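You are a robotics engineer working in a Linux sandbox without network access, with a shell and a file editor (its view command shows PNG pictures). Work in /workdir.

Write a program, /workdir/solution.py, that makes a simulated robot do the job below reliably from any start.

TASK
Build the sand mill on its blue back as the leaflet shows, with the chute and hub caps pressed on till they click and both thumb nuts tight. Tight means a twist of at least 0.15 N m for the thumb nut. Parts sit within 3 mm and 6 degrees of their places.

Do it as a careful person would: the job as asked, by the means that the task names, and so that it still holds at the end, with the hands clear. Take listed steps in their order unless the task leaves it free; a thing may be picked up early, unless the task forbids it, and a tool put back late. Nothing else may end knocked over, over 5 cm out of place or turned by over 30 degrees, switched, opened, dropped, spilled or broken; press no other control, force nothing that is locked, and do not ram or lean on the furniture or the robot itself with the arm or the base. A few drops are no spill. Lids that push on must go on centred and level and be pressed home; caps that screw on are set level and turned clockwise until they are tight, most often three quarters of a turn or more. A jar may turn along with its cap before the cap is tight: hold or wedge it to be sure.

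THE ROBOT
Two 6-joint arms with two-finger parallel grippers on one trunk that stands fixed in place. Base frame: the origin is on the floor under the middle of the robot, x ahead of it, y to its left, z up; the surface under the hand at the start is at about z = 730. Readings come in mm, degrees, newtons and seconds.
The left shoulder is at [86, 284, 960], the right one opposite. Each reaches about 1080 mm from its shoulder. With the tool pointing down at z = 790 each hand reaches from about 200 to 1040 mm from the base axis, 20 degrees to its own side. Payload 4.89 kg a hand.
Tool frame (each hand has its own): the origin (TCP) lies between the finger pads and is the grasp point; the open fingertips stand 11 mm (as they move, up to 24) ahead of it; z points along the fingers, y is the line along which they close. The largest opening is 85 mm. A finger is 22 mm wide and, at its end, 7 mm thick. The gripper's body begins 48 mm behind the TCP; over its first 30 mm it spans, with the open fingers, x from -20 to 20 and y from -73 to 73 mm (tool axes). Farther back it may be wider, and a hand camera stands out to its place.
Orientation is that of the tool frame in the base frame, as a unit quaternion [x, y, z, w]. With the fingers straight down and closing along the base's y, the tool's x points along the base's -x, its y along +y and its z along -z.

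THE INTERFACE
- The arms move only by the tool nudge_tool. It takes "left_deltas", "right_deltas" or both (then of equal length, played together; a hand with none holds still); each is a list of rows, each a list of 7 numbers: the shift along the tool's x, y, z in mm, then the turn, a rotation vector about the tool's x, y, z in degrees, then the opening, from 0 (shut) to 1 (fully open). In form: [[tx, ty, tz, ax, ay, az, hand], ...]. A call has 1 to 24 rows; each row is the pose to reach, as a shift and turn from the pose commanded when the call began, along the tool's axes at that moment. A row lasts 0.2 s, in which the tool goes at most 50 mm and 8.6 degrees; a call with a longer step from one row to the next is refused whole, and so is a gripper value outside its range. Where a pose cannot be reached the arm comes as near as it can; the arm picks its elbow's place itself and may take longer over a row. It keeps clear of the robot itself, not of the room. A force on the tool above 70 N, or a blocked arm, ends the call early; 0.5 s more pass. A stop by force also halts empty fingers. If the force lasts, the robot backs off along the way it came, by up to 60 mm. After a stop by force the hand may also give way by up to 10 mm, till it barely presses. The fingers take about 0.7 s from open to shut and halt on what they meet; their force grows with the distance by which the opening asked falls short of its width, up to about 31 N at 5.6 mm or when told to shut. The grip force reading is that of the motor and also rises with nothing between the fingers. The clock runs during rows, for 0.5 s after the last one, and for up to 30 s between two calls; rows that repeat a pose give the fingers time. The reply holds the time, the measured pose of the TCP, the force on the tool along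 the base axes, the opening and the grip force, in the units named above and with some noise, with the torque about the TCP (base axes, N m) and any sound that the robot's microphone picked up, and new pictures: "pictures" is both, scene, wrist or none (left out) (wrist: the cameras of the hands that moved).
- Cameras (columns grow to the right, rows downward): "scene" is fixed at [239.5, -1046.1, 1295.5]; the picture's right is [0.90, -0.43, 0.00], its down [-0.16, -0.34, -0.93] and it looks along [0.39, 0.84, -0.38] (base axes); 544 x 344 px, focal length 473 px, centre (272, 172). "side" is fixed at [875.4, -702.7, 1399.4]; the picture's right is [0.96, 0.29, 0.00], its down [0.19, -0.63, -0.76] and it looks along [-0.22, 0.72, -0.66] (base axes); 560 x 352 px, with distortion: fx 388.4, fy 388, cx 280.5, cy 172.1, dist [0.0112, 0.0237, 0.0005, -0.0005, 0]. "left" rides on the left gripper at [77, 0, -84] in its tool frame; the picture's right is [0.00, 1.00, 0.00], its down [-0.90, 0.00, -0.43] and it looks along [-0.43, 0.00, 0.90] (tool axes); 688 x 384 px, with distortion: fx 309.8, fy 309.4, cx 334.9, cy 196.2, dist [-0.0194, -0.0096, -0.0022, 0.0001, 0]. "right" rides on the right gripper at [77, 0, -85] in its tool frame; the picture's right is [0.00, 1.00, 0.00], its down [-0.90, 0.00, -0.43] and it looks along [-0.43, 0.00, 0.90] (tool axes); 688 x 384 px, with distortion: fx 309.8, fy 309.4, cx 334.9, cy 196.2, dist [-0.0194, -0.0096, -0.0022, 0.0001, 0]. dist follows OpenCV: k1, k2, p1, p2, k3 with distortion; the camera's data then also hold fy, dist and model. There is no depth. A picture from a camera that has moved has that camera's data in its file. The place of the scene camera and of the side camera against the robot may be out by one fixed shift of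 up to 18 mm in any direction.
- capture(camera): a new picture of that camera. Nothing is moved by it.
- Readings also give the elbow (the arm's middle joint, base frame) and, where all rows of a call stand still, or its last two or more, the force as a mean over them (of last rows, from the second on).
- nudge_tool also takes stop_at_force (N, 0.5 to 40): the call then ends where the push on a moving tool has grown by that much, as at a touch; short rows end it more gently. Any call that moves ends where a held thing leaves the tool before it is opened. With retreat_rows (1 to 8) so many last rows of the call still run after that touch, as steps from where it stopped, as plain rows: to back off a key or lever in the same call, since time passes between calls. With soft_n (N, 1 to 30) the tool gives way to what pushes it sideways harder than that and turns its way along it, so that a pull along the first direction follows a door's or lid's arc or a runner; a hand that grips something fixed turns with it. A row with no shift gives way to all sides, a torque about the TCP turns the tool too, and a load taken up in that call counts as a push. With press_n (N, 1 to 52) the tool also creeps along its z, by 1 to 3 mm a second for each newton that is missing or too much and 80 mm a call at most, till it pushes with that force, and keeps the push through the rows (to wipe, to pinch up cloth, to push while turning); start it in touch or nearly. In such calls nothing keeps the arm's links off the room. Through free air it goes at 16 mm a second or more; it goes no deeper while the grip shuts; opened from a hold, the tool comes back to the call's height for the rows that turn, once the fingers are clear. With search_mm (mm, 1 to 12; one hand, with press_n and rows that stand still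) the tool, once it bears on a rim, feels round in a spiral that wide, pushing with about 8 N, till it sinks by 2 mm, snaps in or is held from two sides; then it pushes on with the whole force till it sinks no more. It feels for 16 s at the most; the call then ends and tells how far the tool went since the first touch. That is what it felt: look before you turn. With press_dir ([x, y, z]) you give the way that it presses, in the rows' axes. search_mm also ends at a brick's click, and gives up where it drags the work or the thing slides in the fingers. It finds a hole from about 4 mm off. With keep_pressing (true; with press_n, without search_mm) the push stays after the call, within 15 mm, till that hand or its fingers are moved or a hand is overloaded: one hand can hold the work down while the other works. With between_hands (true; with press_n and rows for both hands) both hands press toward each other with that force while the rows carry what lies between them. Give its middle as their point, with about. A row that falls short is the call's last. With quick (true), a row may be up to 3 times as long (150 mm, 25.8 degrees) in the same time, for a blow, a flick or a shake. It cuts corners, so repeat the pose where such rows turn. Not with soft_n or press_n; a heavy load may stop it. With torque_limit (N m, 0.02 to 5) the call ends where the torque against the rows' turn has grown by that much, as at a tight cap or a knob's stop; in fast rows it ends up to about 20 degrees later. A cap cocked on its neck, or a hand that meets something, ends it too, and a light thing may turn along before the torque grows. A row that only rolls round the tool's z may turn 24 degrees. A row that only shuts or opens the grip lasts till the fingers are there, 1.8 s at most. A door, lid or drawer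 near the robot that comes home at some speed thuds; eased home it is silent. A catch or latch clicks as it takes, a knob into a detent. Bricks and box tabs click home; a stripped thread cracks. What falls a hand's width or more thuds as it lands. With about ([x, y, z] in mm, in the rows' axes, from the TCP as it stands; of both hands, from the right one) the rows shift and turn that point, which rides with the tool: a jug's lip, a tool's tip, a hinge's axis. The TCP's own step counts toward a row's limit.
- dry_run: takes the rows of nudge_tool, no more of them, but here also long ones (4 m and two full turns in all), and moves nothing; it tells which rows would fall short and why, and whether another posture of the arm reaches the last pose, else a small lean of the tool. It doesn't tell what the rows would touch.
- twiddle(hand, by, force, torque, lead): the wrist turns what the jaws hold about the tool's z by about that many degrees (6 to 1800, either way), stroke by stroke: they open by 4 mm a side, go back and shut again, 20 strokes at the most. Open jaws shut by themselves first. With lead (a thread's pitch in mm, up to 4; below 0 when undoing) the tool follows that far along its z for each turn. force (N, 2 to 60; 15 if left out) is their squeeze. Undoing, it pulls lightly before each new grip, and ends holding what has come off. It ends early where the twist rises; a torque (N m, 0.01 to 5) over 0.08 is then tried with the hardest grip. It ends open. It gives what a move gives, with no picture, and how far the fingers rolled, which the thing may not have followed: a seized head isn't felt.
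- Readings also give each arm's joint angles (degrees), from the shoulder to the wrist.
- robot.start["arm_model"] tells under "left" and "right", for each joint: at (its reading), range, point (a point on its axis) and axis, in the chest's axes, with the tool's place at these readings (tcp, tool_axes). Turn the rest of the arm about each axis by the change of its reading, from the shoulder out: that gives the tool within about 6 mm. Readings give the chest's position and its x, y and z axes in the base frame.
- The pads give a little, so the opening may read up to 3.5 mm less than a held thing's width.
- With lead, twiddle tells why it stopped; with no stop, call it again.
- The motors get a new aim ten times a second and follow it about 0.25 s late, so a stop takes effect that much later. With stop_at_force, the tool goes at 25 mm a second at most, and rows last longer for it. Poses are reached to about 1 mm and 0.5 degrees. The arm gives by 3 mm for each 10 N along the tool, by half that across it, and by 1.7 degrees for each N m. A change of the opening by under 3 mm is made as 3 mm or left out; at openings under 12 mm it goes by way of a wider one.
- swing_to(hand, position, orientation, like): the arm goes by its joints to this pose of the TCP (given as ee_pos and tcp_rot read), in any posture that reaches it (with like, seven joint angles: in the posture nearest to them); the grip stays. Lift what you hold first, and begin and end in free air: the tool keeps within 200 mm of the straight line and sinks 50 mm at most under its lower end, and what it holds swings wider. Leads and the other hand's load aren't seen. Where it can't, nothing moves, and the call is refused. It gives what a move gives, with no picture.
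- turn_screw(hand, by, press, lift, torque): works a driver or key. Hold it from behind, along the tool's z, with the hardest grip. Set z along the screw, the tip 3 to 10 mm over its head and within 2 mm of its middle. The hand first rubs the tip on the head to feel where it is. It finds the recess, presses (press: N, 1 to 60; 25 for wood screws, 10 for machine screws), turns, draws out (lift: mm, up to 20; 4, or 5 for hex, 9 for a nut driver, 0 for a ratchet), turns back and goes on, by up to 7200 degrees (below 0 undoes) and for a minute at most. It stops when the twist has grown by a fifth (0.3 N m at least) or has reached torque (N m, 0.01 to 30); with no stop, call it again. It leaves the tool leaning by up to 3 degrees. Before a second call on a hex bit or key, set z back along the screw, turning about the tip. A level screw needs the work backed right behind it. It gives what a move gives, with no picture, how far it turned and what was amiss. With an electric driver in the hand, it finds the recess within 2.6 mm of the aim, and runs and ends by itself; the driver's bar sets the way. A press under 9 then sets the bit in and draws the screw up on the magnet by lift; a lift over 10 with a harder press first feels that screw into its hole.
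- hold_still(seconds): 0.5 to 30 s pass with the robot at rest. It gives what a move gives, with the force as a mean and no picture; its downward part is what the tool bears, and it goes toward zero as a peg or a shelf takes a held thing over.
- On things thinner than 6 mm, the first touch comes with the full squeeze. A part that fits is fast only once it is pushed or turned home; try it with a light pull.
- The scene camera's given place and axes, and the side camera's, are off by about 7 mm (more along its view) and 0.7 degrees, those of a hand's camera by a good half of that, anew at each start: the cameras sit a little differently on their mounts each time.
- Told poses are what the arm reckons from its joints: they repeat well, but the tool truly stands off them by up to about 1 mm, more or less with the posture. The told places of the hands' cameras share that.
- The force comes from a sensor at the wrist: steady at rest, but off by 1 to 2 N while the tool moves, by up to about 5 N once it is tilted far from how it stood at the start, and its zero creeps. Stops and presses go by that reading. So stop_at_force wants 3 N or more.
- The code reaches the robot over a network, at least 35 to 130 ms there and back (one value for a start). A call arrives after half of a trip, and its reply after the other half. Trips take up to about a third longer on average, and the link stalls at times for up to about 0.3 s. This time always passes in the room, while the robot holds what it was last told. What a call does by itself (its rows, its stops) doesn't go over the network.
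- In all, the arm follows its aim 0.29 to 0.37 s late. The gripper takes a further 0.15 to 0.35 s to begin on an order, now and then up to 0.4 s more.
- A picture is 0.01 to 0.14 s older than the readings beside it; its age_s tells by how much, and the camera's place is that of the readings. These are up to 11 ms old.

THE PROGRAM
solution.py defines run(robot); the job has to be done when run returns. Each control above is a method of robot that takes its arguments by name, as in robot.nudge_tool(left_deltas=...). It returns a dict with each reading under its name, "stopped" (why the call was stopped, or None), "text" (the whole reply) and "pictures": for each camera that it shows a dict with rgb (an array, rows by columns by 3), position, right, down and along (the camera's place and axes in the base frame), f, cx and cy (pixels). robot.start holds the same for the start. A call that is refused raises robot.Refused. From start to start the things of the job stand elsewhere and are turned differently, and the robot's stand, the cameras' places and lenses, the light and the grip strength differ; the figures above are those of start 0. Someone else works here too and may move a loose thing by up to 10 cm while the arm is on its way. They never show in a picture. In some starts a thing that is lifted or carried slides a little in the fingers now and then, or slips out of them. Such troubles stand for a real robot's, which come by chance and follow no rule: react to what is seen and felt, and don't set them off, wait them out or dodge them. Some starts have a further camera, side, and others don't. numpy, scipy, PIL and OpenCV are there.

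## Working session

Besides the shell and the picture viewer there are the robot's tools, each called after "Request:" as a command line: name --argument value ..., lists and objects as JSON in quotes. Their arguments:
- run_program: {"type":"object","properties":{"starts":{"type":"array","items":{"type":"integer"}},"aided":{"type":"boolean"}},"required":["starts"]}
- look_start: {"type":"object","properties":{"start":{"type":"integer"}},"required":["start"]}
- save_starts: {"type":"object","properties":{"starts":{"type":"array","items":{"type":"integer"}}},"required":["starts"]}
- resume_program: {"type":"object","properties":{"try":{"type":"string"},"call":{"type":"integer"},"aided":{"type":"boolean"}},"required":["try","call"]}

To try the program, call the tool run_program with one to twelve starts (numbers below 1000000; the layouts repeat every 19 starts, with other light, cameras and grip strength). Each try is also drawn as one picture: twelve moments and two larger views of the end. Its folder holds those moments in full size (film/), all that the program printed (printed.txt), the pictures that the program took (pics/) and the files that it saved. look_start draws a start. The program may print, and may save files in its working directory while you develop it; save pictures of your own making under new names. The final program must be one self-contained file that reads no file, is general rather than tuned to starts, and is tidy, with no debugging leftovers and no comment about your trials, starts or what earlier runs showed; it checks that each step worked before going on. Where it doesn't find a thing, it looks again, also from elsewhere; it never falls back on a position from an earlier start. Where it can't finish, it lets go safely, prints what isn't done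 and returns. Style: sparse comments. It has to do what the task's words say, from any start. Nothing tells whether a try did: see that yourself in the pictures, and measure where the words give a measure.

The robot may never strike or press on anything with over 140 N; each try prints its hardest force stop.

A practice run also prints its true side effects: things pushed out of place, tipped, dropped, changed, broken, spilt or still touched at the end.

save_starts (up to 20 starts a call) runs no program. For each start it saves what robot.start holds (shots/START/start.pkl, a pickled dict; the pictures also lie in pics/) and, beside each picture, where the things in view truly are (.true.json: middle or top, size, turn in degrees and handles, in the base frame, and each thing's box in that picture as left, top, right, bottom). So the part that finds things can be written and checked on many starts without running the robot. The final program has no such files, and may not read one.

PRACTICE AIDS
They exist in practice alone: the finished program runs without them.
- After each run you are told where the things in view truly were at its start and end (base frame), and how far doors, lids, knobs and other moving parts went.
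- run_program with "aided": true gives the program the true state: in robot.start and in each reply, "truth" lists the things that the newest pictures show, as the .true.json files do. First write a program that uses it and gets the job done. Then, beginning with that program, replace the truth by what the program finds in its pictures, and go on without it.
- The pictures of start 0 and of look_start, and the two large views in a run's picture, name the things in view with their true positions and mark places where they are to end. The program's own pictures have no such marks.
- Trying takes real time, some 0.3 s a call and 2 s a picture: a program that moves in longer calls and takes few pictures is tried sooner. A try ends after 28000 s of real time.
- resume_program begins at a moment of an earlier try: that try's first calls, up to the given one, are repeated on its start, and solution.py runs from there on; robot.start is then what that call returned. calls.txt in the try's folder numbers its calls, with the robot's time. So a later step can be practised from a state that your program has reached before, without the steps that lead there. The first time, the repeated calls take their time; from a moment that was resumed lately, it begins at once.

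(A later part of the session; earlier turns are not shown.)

```bash
cd /workdir && cat src/60_bench.py src/70_plan.py
```

```text
# What is known of the table and the things on it.

class Bench:
    """`origin` is where the back lay at first; its x points away from the robot.

    `lost` holds the parts to be looked for, `tried` the places of the fingertips in grips that came to nothing."""

    def __init__(self, back):
        self.back, self.things, self.lost, self.views, self.tried = back, [back], [], [], []
        self.origin = flat(*back.pose[:3, 3], bearing(back.centre))

    def loose(self, kind, colour=None):
        return [t for t in self.things
                if t.kind == kind and colour in (None, t.colour) and not t.base and not t.hand]

    def supply(self, kind, colour):
        return self.loose(kind, colour) + self.loose('stand') * (kind == 'axle')

    def built(self, kind):
        return [t for t in self.things if t.kind == kind and t.base]

    @property
    def movable(self):
        return [t for t in self.things if t.kind in HOLDS and t is not self.back and not t.base and not t.hand]

    @property
    def scenery(self):
        return [t for t in self.things if t.kind not in ('tray', 'rails')]

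    def floor(self, point):
        for thing in [self.back] + self.loose('tray'):
            if thing.shape.solids[0].gap(at_height(carry(inv(thing.pose), [point])[:, :2], 2))[0] < 0:
                return TABLE + (PLATE if thing is self.back else TRAY_FLOOR)
        return TABLE

    def floors(self, kind, point):
        """The heights at which a part may lie there; the cross bar has rails on its tray."""
        floor = self.floor(point)
        return [floor + RAILS] * (kind == 'bar' and floor == TABLE + TRAY_FLOOR) + [floor]

    def seat(self, part, seat):
        part.base, part.local, part.seat = self.back, seat, seat
        self.things += [part] * (part not in self.things)
        self.lost = [t for t in self.lost if t is not part]

    def fit_mill(self, pictures, free, steps=NEAR):
        """Fits the back together with the parts on it; returns the traces."""
        for part in self.things:
            if part.base:
                part.local = part.seat
                if part.kind in PLAY and part not in free:
                    free = {**free, part: freedom(PLAY[part.kind], shift(POSTS[0][0] * (part.kind == 'bar')))}
        traces = refine(pictures, free, self.scenery, steps)
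        traces['mill'] = [t for body in free for t in traces[body] if not body.hand]
        return traces

    def skins(self, skip=None):
        return np.vstack([carry(t.pose, t.shape.skin) for t in self.things if t is not skip and not t.hand])

    def room(self, tool, opening, skins):
        """How far the hand at that pose stays from the things and, counted threefold, from the floor."""
        hand = whole_hand(opening)
        points = carry(inv(tool), skins)
        points = points[((points > hand.low - 10) & (points < hand.high + 10)).all(1)]
        corners = carry(tool, hand.corners)
        lowest = corners[corners[:, 2].argmin()]
        return min(hand.gap(points).min(initial=10), 3 * (lowest[2] - self.floor(lowest)))

    def tray_place(self, side):
        """Where the tray on that side lies, ahead and aside."""
        places = [carry(inv(self.origin), tray.centre)[:2] for tray in self.loose('tray')]
        return next((place for place in places if place[1] * side > 0), (0, 290 * side))

    def within(self, points, outward):
        """Whether the points lie no farther than that to the outside of the trays' middles."""
        aside = carry(inv(self.origin), points)[..., 1]
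        return self.tray_place(-1)[1] - outward < aside.min() and aside.max() < self.tray_place(1)[1] + outward

    def leaflet_gap(self, points):
        behind = box(0, 200, -210, 210, 0, 297)
        return min([behind.gap(carry(inv(t.pose), points)).min() for t in self.loose('leaflet')] + [np.inf])

    def admits(self, arm, tool):
        """Whether the arm's wrist stays over the place of work, and clear of the table and what is on it."""
        balls = arm.bulk(tool)
        balls = balls[(balls[:, 3] > 0) & (abs(norm(balls[:, :3] - tool[:3, 3]) - 265) < 65), :3]
        ahead, _, height = carry(inv(self.origin), balls).T
        if (not self.within(balls, 325 - LINK) or ahead.max() + LINK > 300 or height.min() < LINK + 15
                or self.leaflet_gap(balls) < LINK + 10):
            return False
        return all(t.shape.gap(carry(inv(t.pose), balls)).min() > LINK + 5 for t in self.things if not t.hand
                   and height.min() < LINK + 70 and norm(balls - t.centre).min() < LINK + t.shape.size + 5)

    def missing(self):
        """The kinds and colours of parts that are neither built in nor known to lie somewhere."""
        known = [('axle' if t.kind == 'stand' else t.kind, t.colour) for t in self.things]
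        wanted = [step[:2] for step in STEPS]
        return [part for part in dict.fromkeys(wanted) if known.count(part) < wanted.count(part)]

    def forget(self, thing):
        self.things = [t for t in self.things if t is not thing]

    def lose(self, thing):
        """Forgets a thing; a part is noted, to be looked for where it was last."""
        self.forget(thing)
        if thing.kind != 'tray':
            self.lost.append(Thing('axle', None, thing.pose) if thing.kind == 'stand' else thing)

    def judge(self, part):
        """Works out how a part that was found again rests, and sets it flat on its floor if it nearly is."""
        kind, floors = part.kind, self.floors(part.kind, part.centre)
        if kind in FLIPS and part.pose[2, 2] < 0:
            part.pose = part.pose @ FLIPS[kind]
        if PERIOD.get(kind) == 15:
            part.pose = part.pose @ turn(z=bearing(part.pose[2]))
        floor = min(floors, key=lambda floor: abs(floor - part.pose[2, 3]))
        part.tumbled = bool(tilt_of(part.pose) > 3.5 or abs(part.pose[2, 3] - floor) > 3)
        part.perched = part.tumbled and kind != 'bar'
        if not part.tumbled:
            part.pose = resting(part.shape, np.eye(4), [*part.centre[:2], floor], yaw_of(part.pose))
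        elif kind == 'axle':
            ends, gap = carry(part.pose, [(0, 0, 0), part.shape.high * UP]), part.centre[2] - floor - 3
            part.perched = abs(gap) > 3.5 or any(self.floor(end) != floor for end in ends)
            part.pose = shift(z=-min(gap, 0) if part.perched else -gap) @ part.pose

    def add(self, found, least, most):
        for score, thing in found:
            same = [t for t in self.things if (t.kind, t.colour) == (thing.kind, thing.colour)]
            taken = any(norm(t.centre - thing.centre) < .75 * max(t.shape.size, thing.shape.size)
                        for t in self.things if t.colour == thing.colour and not t.hand)
            if score > least and len(same) < most and not taken:
                self.things.append(thing)

    def in_view(self, picture, thing):
        eye, points = picture.camera[:3, 3], carry(thing.pose, thing.shape.skin[::5])
        clear = picture.inside(picture.pixels(points))
        if clear.mean() < .7 or norm(thing.centre - eye) > 400 + thing.shape.size:
            return False
        for other in self.scenery:
            if other is not thing and not other.hand and thing.kind != 'tray':
                clear &= ~other.shape.hides(carry(inv(other.pose), points), carry(inv(other.pose), eye), 0)
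        _, shown, whole, _, _ = overlap(picture, thing)
        return clear.mean() > .7 and shown > .5 * whole > 60

    def check(self, pictures):
        """Follows loose things that have shifted a little, and forgets those that are gone."""
        for thing in list(self.things):
            if not thing.colour or thing.base or thing.hand or thing.kind in ('back', 'leaflet'):
                continue
            showing, before = [p for p in pictures if self.in_view(p, thing)], thing.pose
            if not showing or likeness(showing, thing) > (.8 if thing.kind == 'tray' else .55):
                continue
            if best_pose(showing, thing, [before], self.scenery) < SURE:
                edges = best_fit(showing, thing, [before], level(thing), self.scenery)
                thing.pose = before
                if likeness(showing, thing) < (.6 if thing.kind == 'tray' else .2) and edges < .65:
                    self.lose(thing)
            if thing.kind == 'tray' and (thing not in self.things or norm(before - thing.pose)[:2].max() > 6):
                for fitting in self.loose('stand') + self.loose('socket') + self.loose('rails'):
                    if norm(fitting.pose[:2, 3] - before[:2, 3]) < thing.shape.size:
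                        self.forget(fitting)

    def shows(self, picture, part):
        """Fits a loose part to a close picture; returns whether it is there."""
        if part.kind == 'stand':
            poses = [shift(x, y) @ part.pose for x, y in itertools.product((0, -3, 3), repeat=2)]
            best_fit([picture], part, poses, level(part, 1.5), self.scenery)
            trace = Trace(picture, part, self.scenery + picture.own, 2)
            upper = trace.points[:, 2] > SOCKET_TOP + 1
            socket, axle = (trace.hits()[among].sum() / max(among.sum(), 12) for among in (~upper, upper))
            if socket > .6 and axle < .3:
                self.things.append(Thing('socket', None, part.pose))
            return socket + axle > 1.1 and axle >= .3
        if part.kind == 'axle':
            return best_fit([picture], part, [part.pose], level(part, .6), self.scenery) > .4
        free = level(part, 3, *((1, 2) if part.kind == 'bar' else (0, 0)))
        edges = best_fit([picture], part, [part.pose], free, self.scenery, WIDE[1:])
        return edges > .75 or edges > .45 and merit(part, likeness([picture], part), edges) > SURE - .1

    def take_stock(self, pictures):
        if not pictures:
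            return
        self.check(pictures)
        middle = self.origin[:3, 3]
        if not self.loose('leaflet') and pictures[0] in self.views:
            leaflet = Thing('leaflet', 'grey')
            poses = [self.origin @ flat(far, aside, 0, yaw) @ turn(y=27) for far in range(90, 300, 18)
                     for aside in range(-150, 151, 50) for yaw in range(-32, 33, 8)]
            self.add([(best_pose(self.views, leaflet, poses, [self.back]), leaflet)], .9, 1)
        if len(self.loose('tray')) < 2:
            self.add(seek_pale(pictures, 'tray', 'grey', lambda point: [TABLE], self.scenery, middle), 1, 2)
        for kind, colour in self.missing():
            count = [step[:2] for step in STEPS].count((kind, colour))
            known = pictures, kind, colour, functools.partial(self.floors, kind), self.scenery
            if colour and not any((t.kind, t.colour) == (kind, colour) for t in self.lost):
                self.add(seek_pale(*known, middle) if kind == 'bar' else seek(*known), SURE, count)
            for tray in self.loose('tray') * (kind == 'axle'):
                stands = count - sum(t.kind == kind for t in self.things)
                self.add(seek_stands(pictures, tray, self.scenery), .125, stands)
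        for bar in self.loose('bar'):
            if not (self.loose('rails') or bar.tumbled) and bar.pose[2, 3] > TABLE + TRAY_FLOOR + RAILS / 2:
                self.things.append(Thing('rails', None, flat(*bar.pose[:2, 3], TABLE + TRAY_FLOOR, yaw_of(bar.pose))))

    def open_ground(self, cell=5):
        """A function that tells how far points on the table are from its edge, and from the nearest tray."""
        corner = self.back.pose[:2, 3] - 450
        xy = corner + cell * np.stack(np.meshgrid(*[np.arange(900 // cell)] * 2, indexing='ij'), -1)
        points = at_height(xy.reshape(-1, 2), TABLE)
        wood, other = np.zeros((2, *xy.shape[:2]))
        for picture in self.views:
            seen = carry(inv(picture.camera), points).reshape(*xy.shape[:2], 3)
            uv = picture.project(seen)
            valid = picture.inside(uv) & (seen[..., 2] > 50)
            shown, open_view = (picture.sample(m.astype(np.float32), uv) * valid for m in colours(picture, 'wood'))
            wood, other = wood + shown, other + open_view - shown
        table, taken = (wood > .5) & (wood > 2 * other), np.zeros(wood.shape, bool)
        for thing in self.things:
            if not thing.hand and not thing.base and thing.kind != 'leaflet':
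                low, high = thing.shape.low, thing.shape.high
                local = carry(inv(thing.pose), at_height(points[:, :2], thing.centre[2]))
                gap = (abs(local - (low + high) / 2) - (high - low) / 2).max(1).reshape(wood.shape)
                table |= gap < 12
                taken |= (gap < cell / 2) & (thing.kind == 'tray')
        table = cv2.morphologyEx(table.astype(np.uint8), cv2.MORPH_CLOSE, np.ones((5, 5)))
        fields = np.stack([cell * cv2.distanceTransform(m.astype(np.uint8), cv2.DIST_L2, 5) for m in (table, ~taken)])

        def gaps(points):
            index = np.clip(np.round((points[..., :2] - corner) / cell).astype(int), 0, len(table) - 1)
            return fields[:, index[..., 0], index[..., 1]]
        return gaps


# Planning.

DROP = 6  # how high over the floor a tumbled part may be when the fingers touch down


def overhead(tool, load):
    """The pose raised so far that the load (points in the tool frame) passes over everything."""
    return shift(z=max(0, OVERHEAD - carry(tool, load)[:, 2].min())) @ tool


def awkwardness(arm, tool):
    heading = wrap(yaw_of(tool @ inv(DOWN)) - arm.facing(tool[:3, 3]))
    return tilt_of(tool @ DOWN) / 6 + abs(heading) / 70


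def fingertips(tool, opening):
    return carry(tool, [(0, side * (opening / 2 + 4), fingertip(opening)) for side in (1, -1)])


def shyness(bench, tool, hold):
    """A cost for putting the fingertips where a grip has just failed."""
    return 12 * np.sqrt(sum(max(0, 1 - norm(fingertips(tool, hold.opening) - tip).min() / 20) for tip in bench.tried))


def cheapest(choices, extra, bound=np.inf):
    """The least total of a known cost and a further one, which is worked out only where it can matter."""
    best = bound, None
    for cost, choice in sorted(choices, key=lambda c: c[0]):
        if cost >= best[0]:
            break
        more, result = extra(choice, best[0] - cost)
        if cost + more < best[0]:
            best = cost + more, result
    return (np.inf, None) if best[1] is None else best


def way_in(tool):
    """The steepest way up in the plane of the fingers, for each mm of height."""
    way = UP - tool[:3, 1] * tool[2, 1]
    return way / way[2]


def usual_grips(part):
    """For a part that stands upright: costs, the hand's poses, its grips and their hold."""
    hold = HOLDS[part.kind]
    tip = shift(z=fingertip(hold.width))
    for askew in (0, 6, -6)[:1 if part.kind in PERIOD else 3]:
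        swing = tip @ turn(x=askew) @ inv(tip)
        for cost, grip in grips(part.kind):
            tool = part.pose @ grip @ swing
            if tool[2, 2] < -.65 and abs(tool[2, 1]) < .2:
                yield cost + abs(askew), tool, grip, hold


def spare_grips(bench, part, goal):
    """Likewise for a tumbled part, with the fingertips over the floor both where it lies and at the goal."""
    clearance = .3 if part.kind == 'axle' else 1.
    floors = [bench.floor(carry(pose, part.shape.centre)) + clearance for pose in (part.pose, goal)]
    poses = spun(part.pose, part.kind, PERIOD.get(part.kind))
    poses += [pose @ FLIPS[part.kind] for pose in poses if part.kind in FLIPS]
    for pose, hold, side in itertools.product(poses, SPARE_HOLDS[part.kind], (0, 180)):
        tips = np.vstack([s.corners for opening in (hold.width, hold.opening) for s in whole_hand(opening).solids[:2]])
        for pivot in (place @ turn(z=side) for place in hold.places):
            up = (pose @ pivot)[2, :3]
            if abs(up[1]) > .55 or abs((goal @ pivot)[2, 1]) > .1:
                continue
            for lean, aside in itertools.product(range(-60, 61, 10), range(-9, 10, 3)):
                grip = pivot @ turn(y=bearing(up[::-2]) + lean) @ DOWN @ shift(aside, 0, 5 - fingertip(hold.width))
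                if (goal @ grip)[2, 2] > -.3:
                    continue
                least = max((carry(tool, tips)[:, 2].min() - floor) / tool[2, 2]
                            for tool, floor in zip((pose @ grip, goal @ grip), floors))
                for short in {max(least, 0), max(least, 2.5)}:
                    margin, drawn = min(5 - short, 11 - abs(aside)), grip @ shift(z=-short)
                    if margin > 1.4:
                        yield 20 / margin + 20 * abs(up[1]), pose @ drawn, drawn, hold


def gets_round(bench, part, tool, hold, skins):
    """Whether the open fingers can come down round a tumbled part, and then shut on nothing but its hold."""
    own = carry(part.pose, part.shape.skin)
    return (whole_hand(hold.width + 2).gap(carry(inv(tool), own)).min() > 0 and
            all(bench.room(shift(*height * way_in(tool)) @ tool, hold.opening, np.r_[own, skins]) > .8
                for height in (0, 8, 16, 28)))


def plan_grip(bench, arm, part, goals, bound):
    """The cost, and the hand's pose for taking the part, its grip and hold, and the goal that suits that grip."""
    skins, known, least = bench.skins(part), {}, 1.8 if part.kind in SQUAT and not part.tumbled else .8
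    skins = skins[np.min([norm(skins - pose[:3, 3]) for pose in [part.pose] + goals[::6]], 0) < 330]

    def tightness(tool, grip, hold, bound):
        key = hold, *np.round(10 * tool[:3] + .01).flat
        if key not in known:
            room = min(bench.room(tool, opening, skins) for opening in (hold.opening, hold.width))
            known[key] = [25 / min(room, 7) - 25 / 7 if room > least else np.inf, None]
        cost, reached = known[key]
        if cost < bound and reached is None:
            load = np.vstack([HAND, carry(inv(grip), part.shape.corners)])
            reached = known[key][1] = (arm.reaches(tool) and bench.admits(arm, tool)
                                       and arm.reaches(overhead(tool, load)))
        return cost if reached else np.inf

    def placing(grip, hold, bound):
        tools = [(goal, goal @ grip) for goal in goals]
        return cheapest([(awkwardness(arm, tool), (goal, tool)) for goal, tool in tools
                         if part.tumbled or tool[2, 2] < -.45],
                        lambda choice, left: (tightness(choice[1], grip, hold, 3 * left) / 3, choice[0]), bound)

    def taking(choice, bound):
        tool, grip, hold = choice
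        cost = tightness(tool, grip, hold, bound)
        if cost >= bound or part.tumbled and not gets_round(bench, part, tool, hold, skins):
            return np.inf, None
        more, goal = placing(grip, hold, bound - cost)
        return np.inf if goal is None else cost + more, (*choice, goal)

    choices = spare_grips(bench, part, goals[0]) if part.tumbled else usual_grips(part)
    return cheapest([(cost + awkwardness(arm, tool) + shyness(bench, tool, hold), (tool, grip, hold))
                     for cost, tool, grip, hold in choices], taking, bound)


def bearing_on(bench, arm, part, leans):
    """Costs and poses in which the shut fingertips bear on the top of the part."""
    top, skins = carry(part.pose, part.shape.high * UP), bench.skins(part)
    skins = skins[(norm(skins - top) > 20) & (skins[:, 2] > TABLE + 14.2)]
    tips = [(x, y, fingertip(0)) for x in (-11, 11) for y in (-7.5, 7.5)]
    for lean, aside, heading in itertools.product(leans, range(-75, 76, 25), (0, 90, -90, 150, -150)):
        tool = turn(z=arm.facing(top) + aside) @ turn(y=-lean) @ turn(z=heading) @ DOWN
        corners = carry(tool, tips)
        tool[:3, 3] = top - corners[corners[:, 2] < corners[:, 2].min() + 1].mean(0)
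        if arm.reaches(tool) and arm.reaches(overhead(tool, arm.load)) and bench.room(tool, 0, skins) > 4:
            yield lean / 10 + abs(heading) / 200, tool


def plan_rest(bench, arm, nut, busy):
    """Poses in which the arm bears on the nut, clear of the other arm's bulk; the best first."""
    found = []
    for cost, tool in bearing_on(bench, arm, nut, (15, 30, 45, 60)):
        balls = arm.bulk(tool)
        gap = (norm(balls[:, None, :3] - busy[:, :3]) - balls[:, 3:] - busy[:, 3]).min()
        if gap > 25:
            found.append((cost - min(gap, 80) / 5, tool))
    return [tool for _, tool in sorted(found, key=lambda f: f[0])]


def plan_drag(bench, arm, part):
    """The pose for pressing on a squat part and the way along which to draw it into the open; or None."""
    skins, half = bench.skins(part), HOLDS[part.kind].opening / 2 + 7
    around, ways = cKDTree(skins[:, :2]), at_height(np.vstack([far * ring(24) for far in (15, 25, 35, 50, 65)]), 0)
    swept = list(itertools.product(np.linspace(-11, 11, 7), np.linspace(-half, half, 13), [0]))
    swept = np.array([carry(turn(z=yaw), swept) for yaw in range(0, 180, 15)])
    rooms = around.query((part.centre + ways[:, None, None] + swept)[..., :2])[0].min(2).max(1)
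    passing = around.query((part.centre + np.linspace(0, 1, 12)[:, None, None] * ways)[..., :2])[0]
    gains = (np.minimum(rooms, 12) - norm(ways) / 20) * (passing.min(0) > np.minimum(passing[0], 15) - .5)
    way, high = ways[gains.argmax()], skins[skins[:, 2] > TABLE + 14.2]
    tools = [(cost + awkwardness(arm, tool), shift(*2 * unit(way)) @ tool)
             for cost, tool in bearing_on(bench, arm, part, (0, 15, 30, 45))]
    for _, tool in sorted(tools, key=lambda t: t[0]) * bool(gains.max() > 2):
        end = shift(*way) @ tool
        if arm.reaches(end) and bench.room(end, 0, high) > 3 and bench.admits(arm, tool):
            return tool, way
    return None


def spun(pose, kind, step=15):
    """The pose, and for a round part all its turns."""
    return [pose @ turn(z=yaw) for yaw in range(0, 360, step if kind in PERIOD else 360)]


def spread_out(poses, points):
    """Points of the back at each of the poses (x, y, yaw)."""
    c, s = np.cos(np.radians(poses[:, 2:])), np.sin(np.radians(poses[:, 2:]))
    x, y = np.array(points, float)[:, :2].T
    return np.stack([poses[:, :1] + c * x - s * y, poses[:, 1:2] + s * x + c * y], -1)


def strain(bench, arms, poses):
    """How far beyond easy reach the seats lie, for the arms that get at their parts; a nut takes both arms."""
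    total, nuts = np.zeros(len(poses)), []
    for kind, colour, seat in STEPS:
        seats = spread_out(poses, [carry(seat, HOLDS[kind].places[0][:3])])[:, 0]
        worst = np.zeros(len(poses))
        for part in bench.supply(kind, colour):
            nearest = min(arm.distance(part.centre) for arm in arms)
            able = [arm for arm in arms if arm.distance(part.centre) <= max(nearest, 880)]
            worst = np.maximum(worst, np.min([arm.distance(seats) for arm in able], 0) - 875)
        total += worst * (.15 if kind in ('axle', 'wheel', 'cap') else .5)
        if kind == 'nut':
            nuts.append([arm.distance(seats) for arm in arms])
    nuts = np.array(nuts)
    turning, holding = 3 * np.maximum(nuts - 870, 0), np.clip(nuts[::-1, ::-1] - 1020, 0, 150) / 2
    return total + (turning + holding).min(1).sum(0)


def plan_site(bench, arms):
    """The poses through which to slide the back so that the arms reach all its seats, and the parts in its way."""
    here = np.r_[bench.back.pose[:2, 3], yaw_of(bench.back.pose)]
    moves = np.array(list(itertools.product(range(-240, 241, 12), range(-180, 181, 12), range(-110, 111, 10))))
    gaps, plate = bench.open_ground(), bench.back.shape.solids[0]
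    outline = np.vstack([plate.outline, plate.rim(16)[0]])
    parts = [t for t in bench.movable if bench.floor(t.centre) == TABLE]
    edge, trays = gaps(spread_out(here[None], outline)).min(-1)[:, 0]

    def sliding(move, bound):
        poses = here + np.linspace(0, 1, 25)[1:, None] * move
        last = gaps(spread_out(poses[-1:], outline)).min(-1)[:, 0]
        cost = 1.5 * max(0, 35 - last[0]) + max(0, 30 - last[1])
        if last.min() < 12 or cost > bound:
            return np.inf, None
        swept = spread_out(poses, outline)
        if (gaps(swept).min((1, 2)) < [min(edge, 10), min(trays, 12)]).any():
            return np.inf, None
        blocking = [t for t in parts if norm(swept - t.centre[:2]).min() < t.shape.size + 10]
        return cost + 30 * len(blocking), ([flat(x, y, TABLE, yaw) for x, y, yaw in poses], blocking)

    staying = strain(bench, arms, here[None])[0] + 3 * max(0, 25 - edge)
    costs = strain(bench, arms, here + moves) + 8 + norm(moves[:, :2]) / 25 + abs(moves[:, 2]) / 12
    return cheapest(zip(costs, moves), sliding, staying)[1] or ([], [])


def rests(part):
    """Ways up to set a part down; for a tumbled one at last much as it lies, but with a hold level."""
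    yield from RESTS[part.kind] if part.tumbled else [turn()]
    for hold in SPARE_HOLDS[part.kind] * part.tumbled:
        line = (part.pose @ hold.places[0])[:3, 1]
        if abs(line[2]) < .55:
            yield turn(y=np.degrees(np.arcsin(line[2]))) @ turn(z=-bearing(line)) @ frame(R=part.pose[:3, :3])


def free_spots(bench, part, arm, avoid, rest=np.eye(4)):
    """Poses where the part would rest that way up, clear of all else and of those points, handy for that arm."""
    skins, gaps, spots = cKDTree(np.vstack([bench.skins(part), avoid])[:, :2]), bench.open_ground(), []
    turned = [resting(part.shape, rest, (0, 0, DROP * part.tumbled), yaw) for yaw in range(0, 360, 30)]
    if rest[2, 2] < .5:  # a part on its side is taken from the top's end, which has to face the arm
        turned = [pose for pose in turned if abs(wrap(bearing(-pose[:2, 2]) - arm.facing(part.centre))) < 62]
    outlines = np.array([carry(pose, part.shape.skin[::7]) for pose in turned])
    for x, y in itertools.product(range(-420, 421, 30), repeat=2):
        spot = bench.back.pose[:3, 3] + [x, y, 0]
        spot[2] = bench.floor(spot)
        if (not 350 < arm.distance(spot) < 860 or not bench.within(spot, 80) or skins.query(spot[:2])[0] < 10
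                or spot[2] == TABLE + PLATE):
            continue
        rooms = skins.query((spot + outlines)[..., :2])[0].min(1)
        if spot[2] == TABLE:
            rooms = np.minimum(rooms, gaps(spot + outlines)[0].min(1) - 15) - 5
        spots += [(norm(spot - part.centre) / 25 - min(room, 30 + 20 * part.tumbled), shift(*spot) @ pose)
                  for room, pose in zip(rooms, turned) if room > 8 and norm(spot - part.centre) > 40]
    return [pose for _, pose in sorted(spots, key=lambda s: s[0])[:60]]
```

```bash
cd /workdir && sed -n 1,380p src/80_job.py
```

```text
# The job.

TIGHT, FIRM = .15, .27  # N m: the least twist for a nut, and the one aimed for
ROLL = 165  # how far the wrist turns to either side
THREAD = 6  # how high over its seat a nut meets the thread
NUT_GRIP = 59.5  # the fingertips' height while they turn a nut, just over the bar's ribs
# Offsets with which to try a seat; the camera tells least along its view.
TRIES = ((0, 0), (0, 0), (1.1, 0), (-1.1, 0), (0, 1), (0, -1), (2.2, 0), (-2.2, 0))
# Rounds of views to search from: ahead of a tray's middle, outward of it, and the distance.
SEARCH = (((-40, 30, 320), (0, -170, 380)), ((-90, 50, 240), (60, 50, 250)),
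          ((140, 40, 380), (-60, -160, 250), (40, -160, 280)))


class Trouble(Exception):
    """A step went wrong."""


class Missing(Trouble):
    """A search all round came to nothing."""


class Job:
    def __init__(self, robot):
        self.link = Link(robot)
        self.arms = [Arm(self.link, hand) for hand in HANDS]
        self.bench = self.busy = self.current = None
        self.todo, self.doubts = list(STEPS), []

    @property
    def back(self):
        return self.bench.back

    # Getting about.

    def engage(self, arm):
        """Gives the arm the table to itself."""
        if self.busy is not arm:
            for other in self.arms:
                if other is not arm:
                    self.travel(other, other.station)
            self.busy = arm
        if not arm.calibrated:
            self.calibrate(arm)

    def travel(self, arm, goal):
        """Goes up and across to the goal, or to the lowest safe height over it."""
        load = arm.load
        start, end = overhead(arm.aim, load), overhead(goal, load)
        if start[2, 3] > arm.aim[2, 3] + 2:
            self.expect(arm, arm.move(start, 25))
        way = [overhead(pose, load) for pose in arm.line(arm.aim, end)]
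        if self.bench and goal is not arm.station:
            passing, anyway = (self.bench.leaflet_gap(np.vstack([carry(pose, load) for pose in poses]))
                               for poses in (way, [start, end]))
            if passing < min(20, anyway - 3):
                self.travel(arm, arm.station)
                way = [overhead(pose, load) for pose in arm.line(arm.aim, end)]
        self.expect(arm, arm.follow(way))
        if norm(arm.pose[:3, 3] - end[:3, 3]) > 10:
            raise Trouble(f'the {arm.hand} arm fell short')

    def expect(self, arm, stopped=None):
        """Raises Trouble if the hand has lost what it held, or if it was stopped."""
        if arm.held and arm.opening < arm.held.hold.least:
            part = self.release(arm)
            self.bench.lose(part)
            for socket in self.bench.loose('socket') * (part.kind == 'axle'):
                if norm(socket.pose[:2, 3] - part.pose[:2, 3]) < 10:
                    self.bench.forget(socket)
                    self.bench.things.append(Thing('stand', None, socket.pose))
            raise Trouble(f'the {part.kind} slipped out of the hand')
        if stopped:
            raise Trouble(f'the {arm.hand} arm was stopped: {stopped}')

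    @staticmethod
    def release(arm):
        part, arm.held = arm.held, None
        part.pose, part.hand = arm.pose @ part.pose, None
        return part

    def lower(self, arm, goal, stride=5.):
        """A gentle move that has to meet nothing."""
        self.expect(arm, arm.move(goal, stride, rest=2, stop_at_force=5))

    def bear_down(self, arm, tool, force, **options):
        """Presses with the shut fingertips at that pose; returns whether that could be done."""
        if not arm.is_free([overhead(tool, arm.load), tool]):
            return False
        arm.preset(0)
        self.travel(arm, tool)
        self.lower(arm, shift(z=8) @ tool)
        arm.move(shift(z=-6) @ tool, 2, stop_at_force=4)
        arm.press(force, **options)
        return True

    # Looking.

    def view(self, arm, target, distance, heading=0, lean=0):
        pose = arm.viewpoint(target, distance, heading, lean)
        if pose is None or self.bench and not self.bench.admits(arm, pose):
            return []
        if not arm.held:
            arm.preset(85)
        self.travel(arm, pose)
        return [arm.look()]

    def find_back(self):
        def looks():
            shots = self.link.robot.start['pictures']
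            yield [arm.look() for arm in self.arms] + [Picture(shots[name]) for name in shots if name not in HANDS]
            for angle in (0, 25, -25, 50):
                target = carry(turn(z=angle), [750, 0, TABLE])
                arm = self.nearest(target)
                yield self.view(arm, target, 450)
                self.travel(arm, arm.station)
        for pictures in looks():
            found = [f for p in pictures for f in seek([p], 'back', 'blue', lambda point: [TABLE], [])]
            score, back = max(found, key=lambda f: f[0], default=(0, None))
            if score > .85:
                self.bench = Bench(back)
                for arm, aside in zip(self.arms, (290, -290)):
                    facing = arm.facing(carry(self.bench.origin, [0, aside, 0]))
                    arm.station = flat(*arm.chain.base[:2], TABLE + 250, facing) @ shift(x=400) @ DOWN
                return
        raise Trouble('the blue back was not found')

    def nearest(self, point):
        return min(self.arms, key=lambda arm: arm.distance(point))

    def fit_back(self, pictures):
        return support(self.bench.fit_mill(pictures, {self.back: level(self.back)}, WIDE)['mill'], 60)

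    def follow_back(self, arm, pictures):
        """Brings the back's pose up to date, and looks for it farther round if it has been moved."""
        back, last = self.back, self.back.pose
        if pictures and self.fit_back(pictures) > .65:
            return
        poses = [shift(x, y) @ last @ turn(z=yaw) for x in range(-120, 121, 30) for y in range(-120, 121, 30)
                 for yaw in (range(-45, 46, 15) if self.bench.built('axle') or arm.calibrated else (0, 180))]
        for distance, heading in ((280, 0), (380, 0), (320, 60), (320, -60)):
            pictures, back.pose = self.view(arm, last[:3, 3], distance, heading), last
            if not pictures:
                continue
            if arm.calibrated and self.fit_back(pictures) > .7:
                return
            if best_pose(pictures, back, [last] + poses, self.bench.scenery) > .7 and self.fit_back(pictures) > .55:
                return
        back.pose = last
        raise Trouble('the blue back is not to be seen')

    def calibrate(self, arm):
        """Finds how the camera sits on the hand, from several views of the back."""
        for _ in range(3):
            self.follow_back(arm, [])
            target = carry(self.back.pose, [0, 0, PLATE])
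            pictures = [arm.look()] + [picture for heading, lean in ((80, 0), (0, 20), (-80, 0))
                                       for picture in self.view(arm, target, 190, heading, lean)]
            traces = refine(pictures, {self.back: level(self.back, 5)}, self.bench.scenery, ((16, 8), (12, 6)) + WIDE,
                            mount=freedom([4, 4, 10, .5, .5, .5]))[self.back]
            if len(pictures) > 2 and min(support([trace]) for trace in traces) > .6:
                arm.mount, arm.calibrated = pictures[0].mount, True
                self.bench.views += pictures
                return
        raise Trouble(f'the {arm.hand} camera could not be calibrated')

    def survey(self, places):
        """Takes stock from views of places (ahead, aside, distance) round where the back lay at first."""
        pictures = []
        for ahead, aside, distance in places:
            target = carry(self.bench.origin, [ahead, aside, 0])
            arm = self.nearest(carry(self.bench.origin, [0, np.sign(aside) * 290, 0]))
            self.engage(arm)
            pictures += self.view(arm, target, distance)
        self.bench.views += pictures
        self.bench.take_stock(pictures)

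    def look_for(self, kind, colour, spot):
        """Looks round the spot for a part that may lie any way up."""
        bench, arm = self.bench, self.nearest(spot)
        ahead, aside, _ = carry(inv(bench.origin), spot)
        aside = np.clip(aside, bench.tray_place(-1)[1] - 50, bench.tray_place(1)[1] + 50)
        middle = carry(bench.origin, [min(ahead, 120), aside, 0])
        self.engage(arm)
        pictures = self.view(arm, middle, 330) + self.view(arm, middle, 330, np.copysign(100, aside))
        bench.take_stock(pictures)
        if not pictures or (kind, colour) not in bench.missing():
            return
        for point in hints(pictures, kind, colour, spot, bench.scenery)[:5]:
            arm = self.nearest(point)
            self.engage(arm)
            close = [picture for heading, lean in ((0, 10), (110, 0), (-110, 0))
                     for picture in self.view(arm, point, 190, heading, lean)]
            if len(close) > 1:
                score, part = locate(close, kind, colour, point, bench.scenery)
                if score > .9:
                    bench.judge(part)
                    bench.things.append(part)
                    return

    def find_lost(self):
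        while self.bench.lost:
            part = self.bench.lost[0]
            if (part.kind, part.colour) in self.bench.missing():
                self.look_for(part.kind, part.colour, part.centre)
            self.bench.lost.remove(part)

    def search(self, wanted):
        """Looks for what was lost, and then all round until what is wanted has turned up."""
        bench = self.bench
        self.find_lost()
        sides = (1, -1) if self.busy is self.arms[0] else (-1, 1)
        for places, side in itertools.product(SEARCH, sides):
            if wanted():
                return
            ahead, aside = bench.tray_place(side)
            self.survey([(ahead + farther, aside + side * out, distance) for farther, out, distance in places])
        for place, part in itertools.product([(0, 0), *map(bench.tray_place, sides)], bench.missing()):
            if not wanted():
                self.look_for(*part, carry(bench.origin, [*place, 0]))

    # Taking a part.

    def choose(self, parts, goals):
        """The best of the parts, the arm for it and its plan; or None."""
        def planning(choice, bound):
            arm, part = choice
            if part.kind == 'stand':
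                part = Thing('axle', None, part.pose)
                self.bench.forget(choice[1])
            cost, plan = plan_grip(self.bench, arm, part, goals, bound)
            if part is not choice[1]:
                self.bench.things.append(choice[1])
            return cost, (*choice, plan)
        far = [(arm, part, max(arm.distance(part.centre), arm.distance(goals[0][:3, 3])))
               for arm in self.arms for part in parts]
        return cheapest([(max(distance - 850, 0) / 12 + 2 * (arm is not self.busy), (arm, part))
                         for arm, part, distance in far if distance < 1120],
                        planning, 100 if parts[0].tumbled else 45)[1]

    def inspect(self, arm, part, tool):
        """Looks at a loose part from above; returns whether it is there."""
        self.engage(arm)
        arm.preset(85)
        self.travel(arm, shift(z=60) @ tool)
        picture = arm.look()
        self.bench.take_stock([picture])
        if part not in self.bench.things:
            return False
        if self.bench.shows(picture, part):
            return True
        if part is self.back:
            self.follow_back(arm, [])
        else:
            self.bench.lose(part)
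        return False

    def reach_for(self, arm, part, tool, opening):
        """Brings the open fingers down round the part, unless a last look shows that it has moved."""
        self.engage(arm)
        arm.preset(opening)
        top, planned = carry(part.pose, part.shape.corners)[:, 2].max(), part.pose
        height = max(top + 12 - carry(tool, arm.load)[:, 2].min(), 15)
        hover = shift(*height * (way_in(tool) if part.tumbled else UP)) @ tool
        self.travel(arm, hover)
        self.lower(arm, hover)
        if not part.tumbled:
            if not self.bench.shows(arm.look(), part):
                part.pose = planned
                return False
            moved = untwist(inv(planned) @ part.pose)
            if norm(moved[:3]) > 3 or norm(moved[3:]) > 3 and part.kind in ('wheel', *HOLDS.keys() - PERIOD):
                return False
            tool = shift(*part.centre - carry(planned, part.shape.centre)) @ tool
        self.bench.tried += list(fingertips(tool, opening))
        if part.tumbled:
            return self.feel_for(arm, part, tool)
        self.lower(arm, tool)
        return norm(arm.pose[:3, 3] - tool[:3, 3]) < 1.8

    def feel_for(self, arm, part, tool):
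        """Goes down round a tumbled part; round a lying axle, till the fingertips touch the floor."""
        if arm.move(shift(z=-3 * (part.kind == 'axle')) @ tool, 2.5, rest=2, stop_at_force=3):
            arm.touch_down()
        there = norm(arm.pose[:3, 3] - tool[:3, 3]) < (5 if part.kind == 'axle' else 2.5)
        if not there:
            self.bench.lose(part)
        return there

    def pick_up(self, choice, goals):
        """Grips the chosen part so that it can be set at one of the goals; returns the arm, grip and goal, or None."""
        arm, part, (tool, *_) = choice
        if not part.tumbled:
            choice = self.inspect(arm, part, tool) and self.choose([part], goals)
        if choice:
            arm, _, (tool, grip, hold, goal) = choice
            if self.reach_for(arm, part, tool, hold.opening):
                self.grasp(arm, part, grip, hold)
                return arm, grip, goal
        return None

    def grasp(self, arm, part, grip, hold):
        arm.grip(0)
        if part.kind == 'stand':
            self.bench.forget(part)
            self.bench.things.append(Thing('socket', None, part.pose))
            part = Thing('axle', None, part.pose)
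            self.bench.things.append(part)
        if not arm.holds(hold):
            arm.grip(hold.opening)
            if part is not self.back:
                self.bench.lose(part)
            raise Trouble(f'the {part.kind} was not gripped')
        self.bench.tried = []
        if part is not self.back:
            part.home = arm.pose @ inv(grip) if part.tumbled else part.pose
            part.pose = part.grip = inv(grip)
            arm.held, part.hand, part.hold, part.taker = part, arm.hand, hold, arm
            self.expect(arm, arm.rise(20, 8))

    def fetch(self, kind, colour, seat):
        """Takes a part for that seat, a fallen one first, and returns it."""
        for _ in range(10):
            self.search(lambda: self.bench.supply(kind, colour))
            parts = self.bench.supply(kind, colour)
            parts = [part for part in parts if part.tumbled or part.kind == 'axle'][:1] or parts
            if not parts:
                raise Missing(f'the {kind} was not found')
            target = shift(z=STANDOFF.get(kind, 0) / 2) @ self.target(kind, seat)
            choice = not parts[0].perched and self.choose(parts, spun(target, kind))
            if not choice:
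                self.make_way(parts[0], target)
                continue
            taken = self.pick_up(choice, spun(target, kind))
            if taken:
                arm, _, goal = taken
                arm.held.goal, self.link.heard = seat @ inv(target) @ goal, ''
                return arm.held
        raise Trouble(f'the {kind} could not be taken')

    def fit_held(self, arm, picture):
        """Finds how the part lies between the fingers. An axle's mirror shank shows too little to follow it far."""
        part, start = arm.held, arm.held.grip
        pads = shift(z=fingertip(arm.opening) - 8)

        def fit(poses, spread, steps=NEAR):
            edges = best_fit([picture], part, poses, freedom(spread, inv(start) @ pads), self.bench.scenery, steps)
            return edges, part.pose
        if part.kind == 'axle':
            fit([start], [.6, .4, .5, .2, 1.5 if part.tumbled else .2, 0], NEAR[1:])
            return
        if part.kind == 'wheel':
            edges, pose = fit([start @ turn(z=yaw) for yaw in range(-24, 25, 8)], [1, .5, .7, .7, 1.5, 3])
        elif part.kind in PERIOD:
            edges, pose = fit([start], [.45, .5, .9, .7, 2.5, 1.5])
        else:
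            edges, pose = fit([start], [1.5, .8, 1.5, 1, 2.5, 2], WIDE)
        if edges < (.58 if part.kind in ('nut', 'cap') else .68):
            slid = [shift(*-drop * arm.pose[2, :3] * [1, 0, 1]) @ pads @ turn(y=angle) @ inv(pads) @ start
                    for drop, angle in itertools.product((0, 3, 6, 10), (0, -8, 8, -16, 16))]
            other = fit(slid, [.6, .5, 1.5, .7, 4, 2])
            edges, pose = other if other[0] > edges + .12 else (edges, pose)
        between_pads = untwist(inv(pads) @ pose @ inv(start) @ pads) * [1, 0, 1, 0, 1, 1]
        part.pose, part.grip = pose, pads @ twist(between_pads) @ inv(pads) @ start

    def let_go(self, arm):
        arm.ease()
        arm.grip(self.release(arm).hold.opening)
        self.expect(arm, arm.rise(25))

    def set_down(self, arm, goal):
        part = arm.held
        self.travel(arm, goal @ inv(part.pose))
        self.fit_held(arm, arm.look())
        tool = goal @ inv(part.pose)
        self.travel(arm, tool)
        arm.move(shift(z=-1 - DROP * part.tumbled) @ tool, 5, stop_at_force=4)
        self.expect(arm)
        self.let_go(arm)
```

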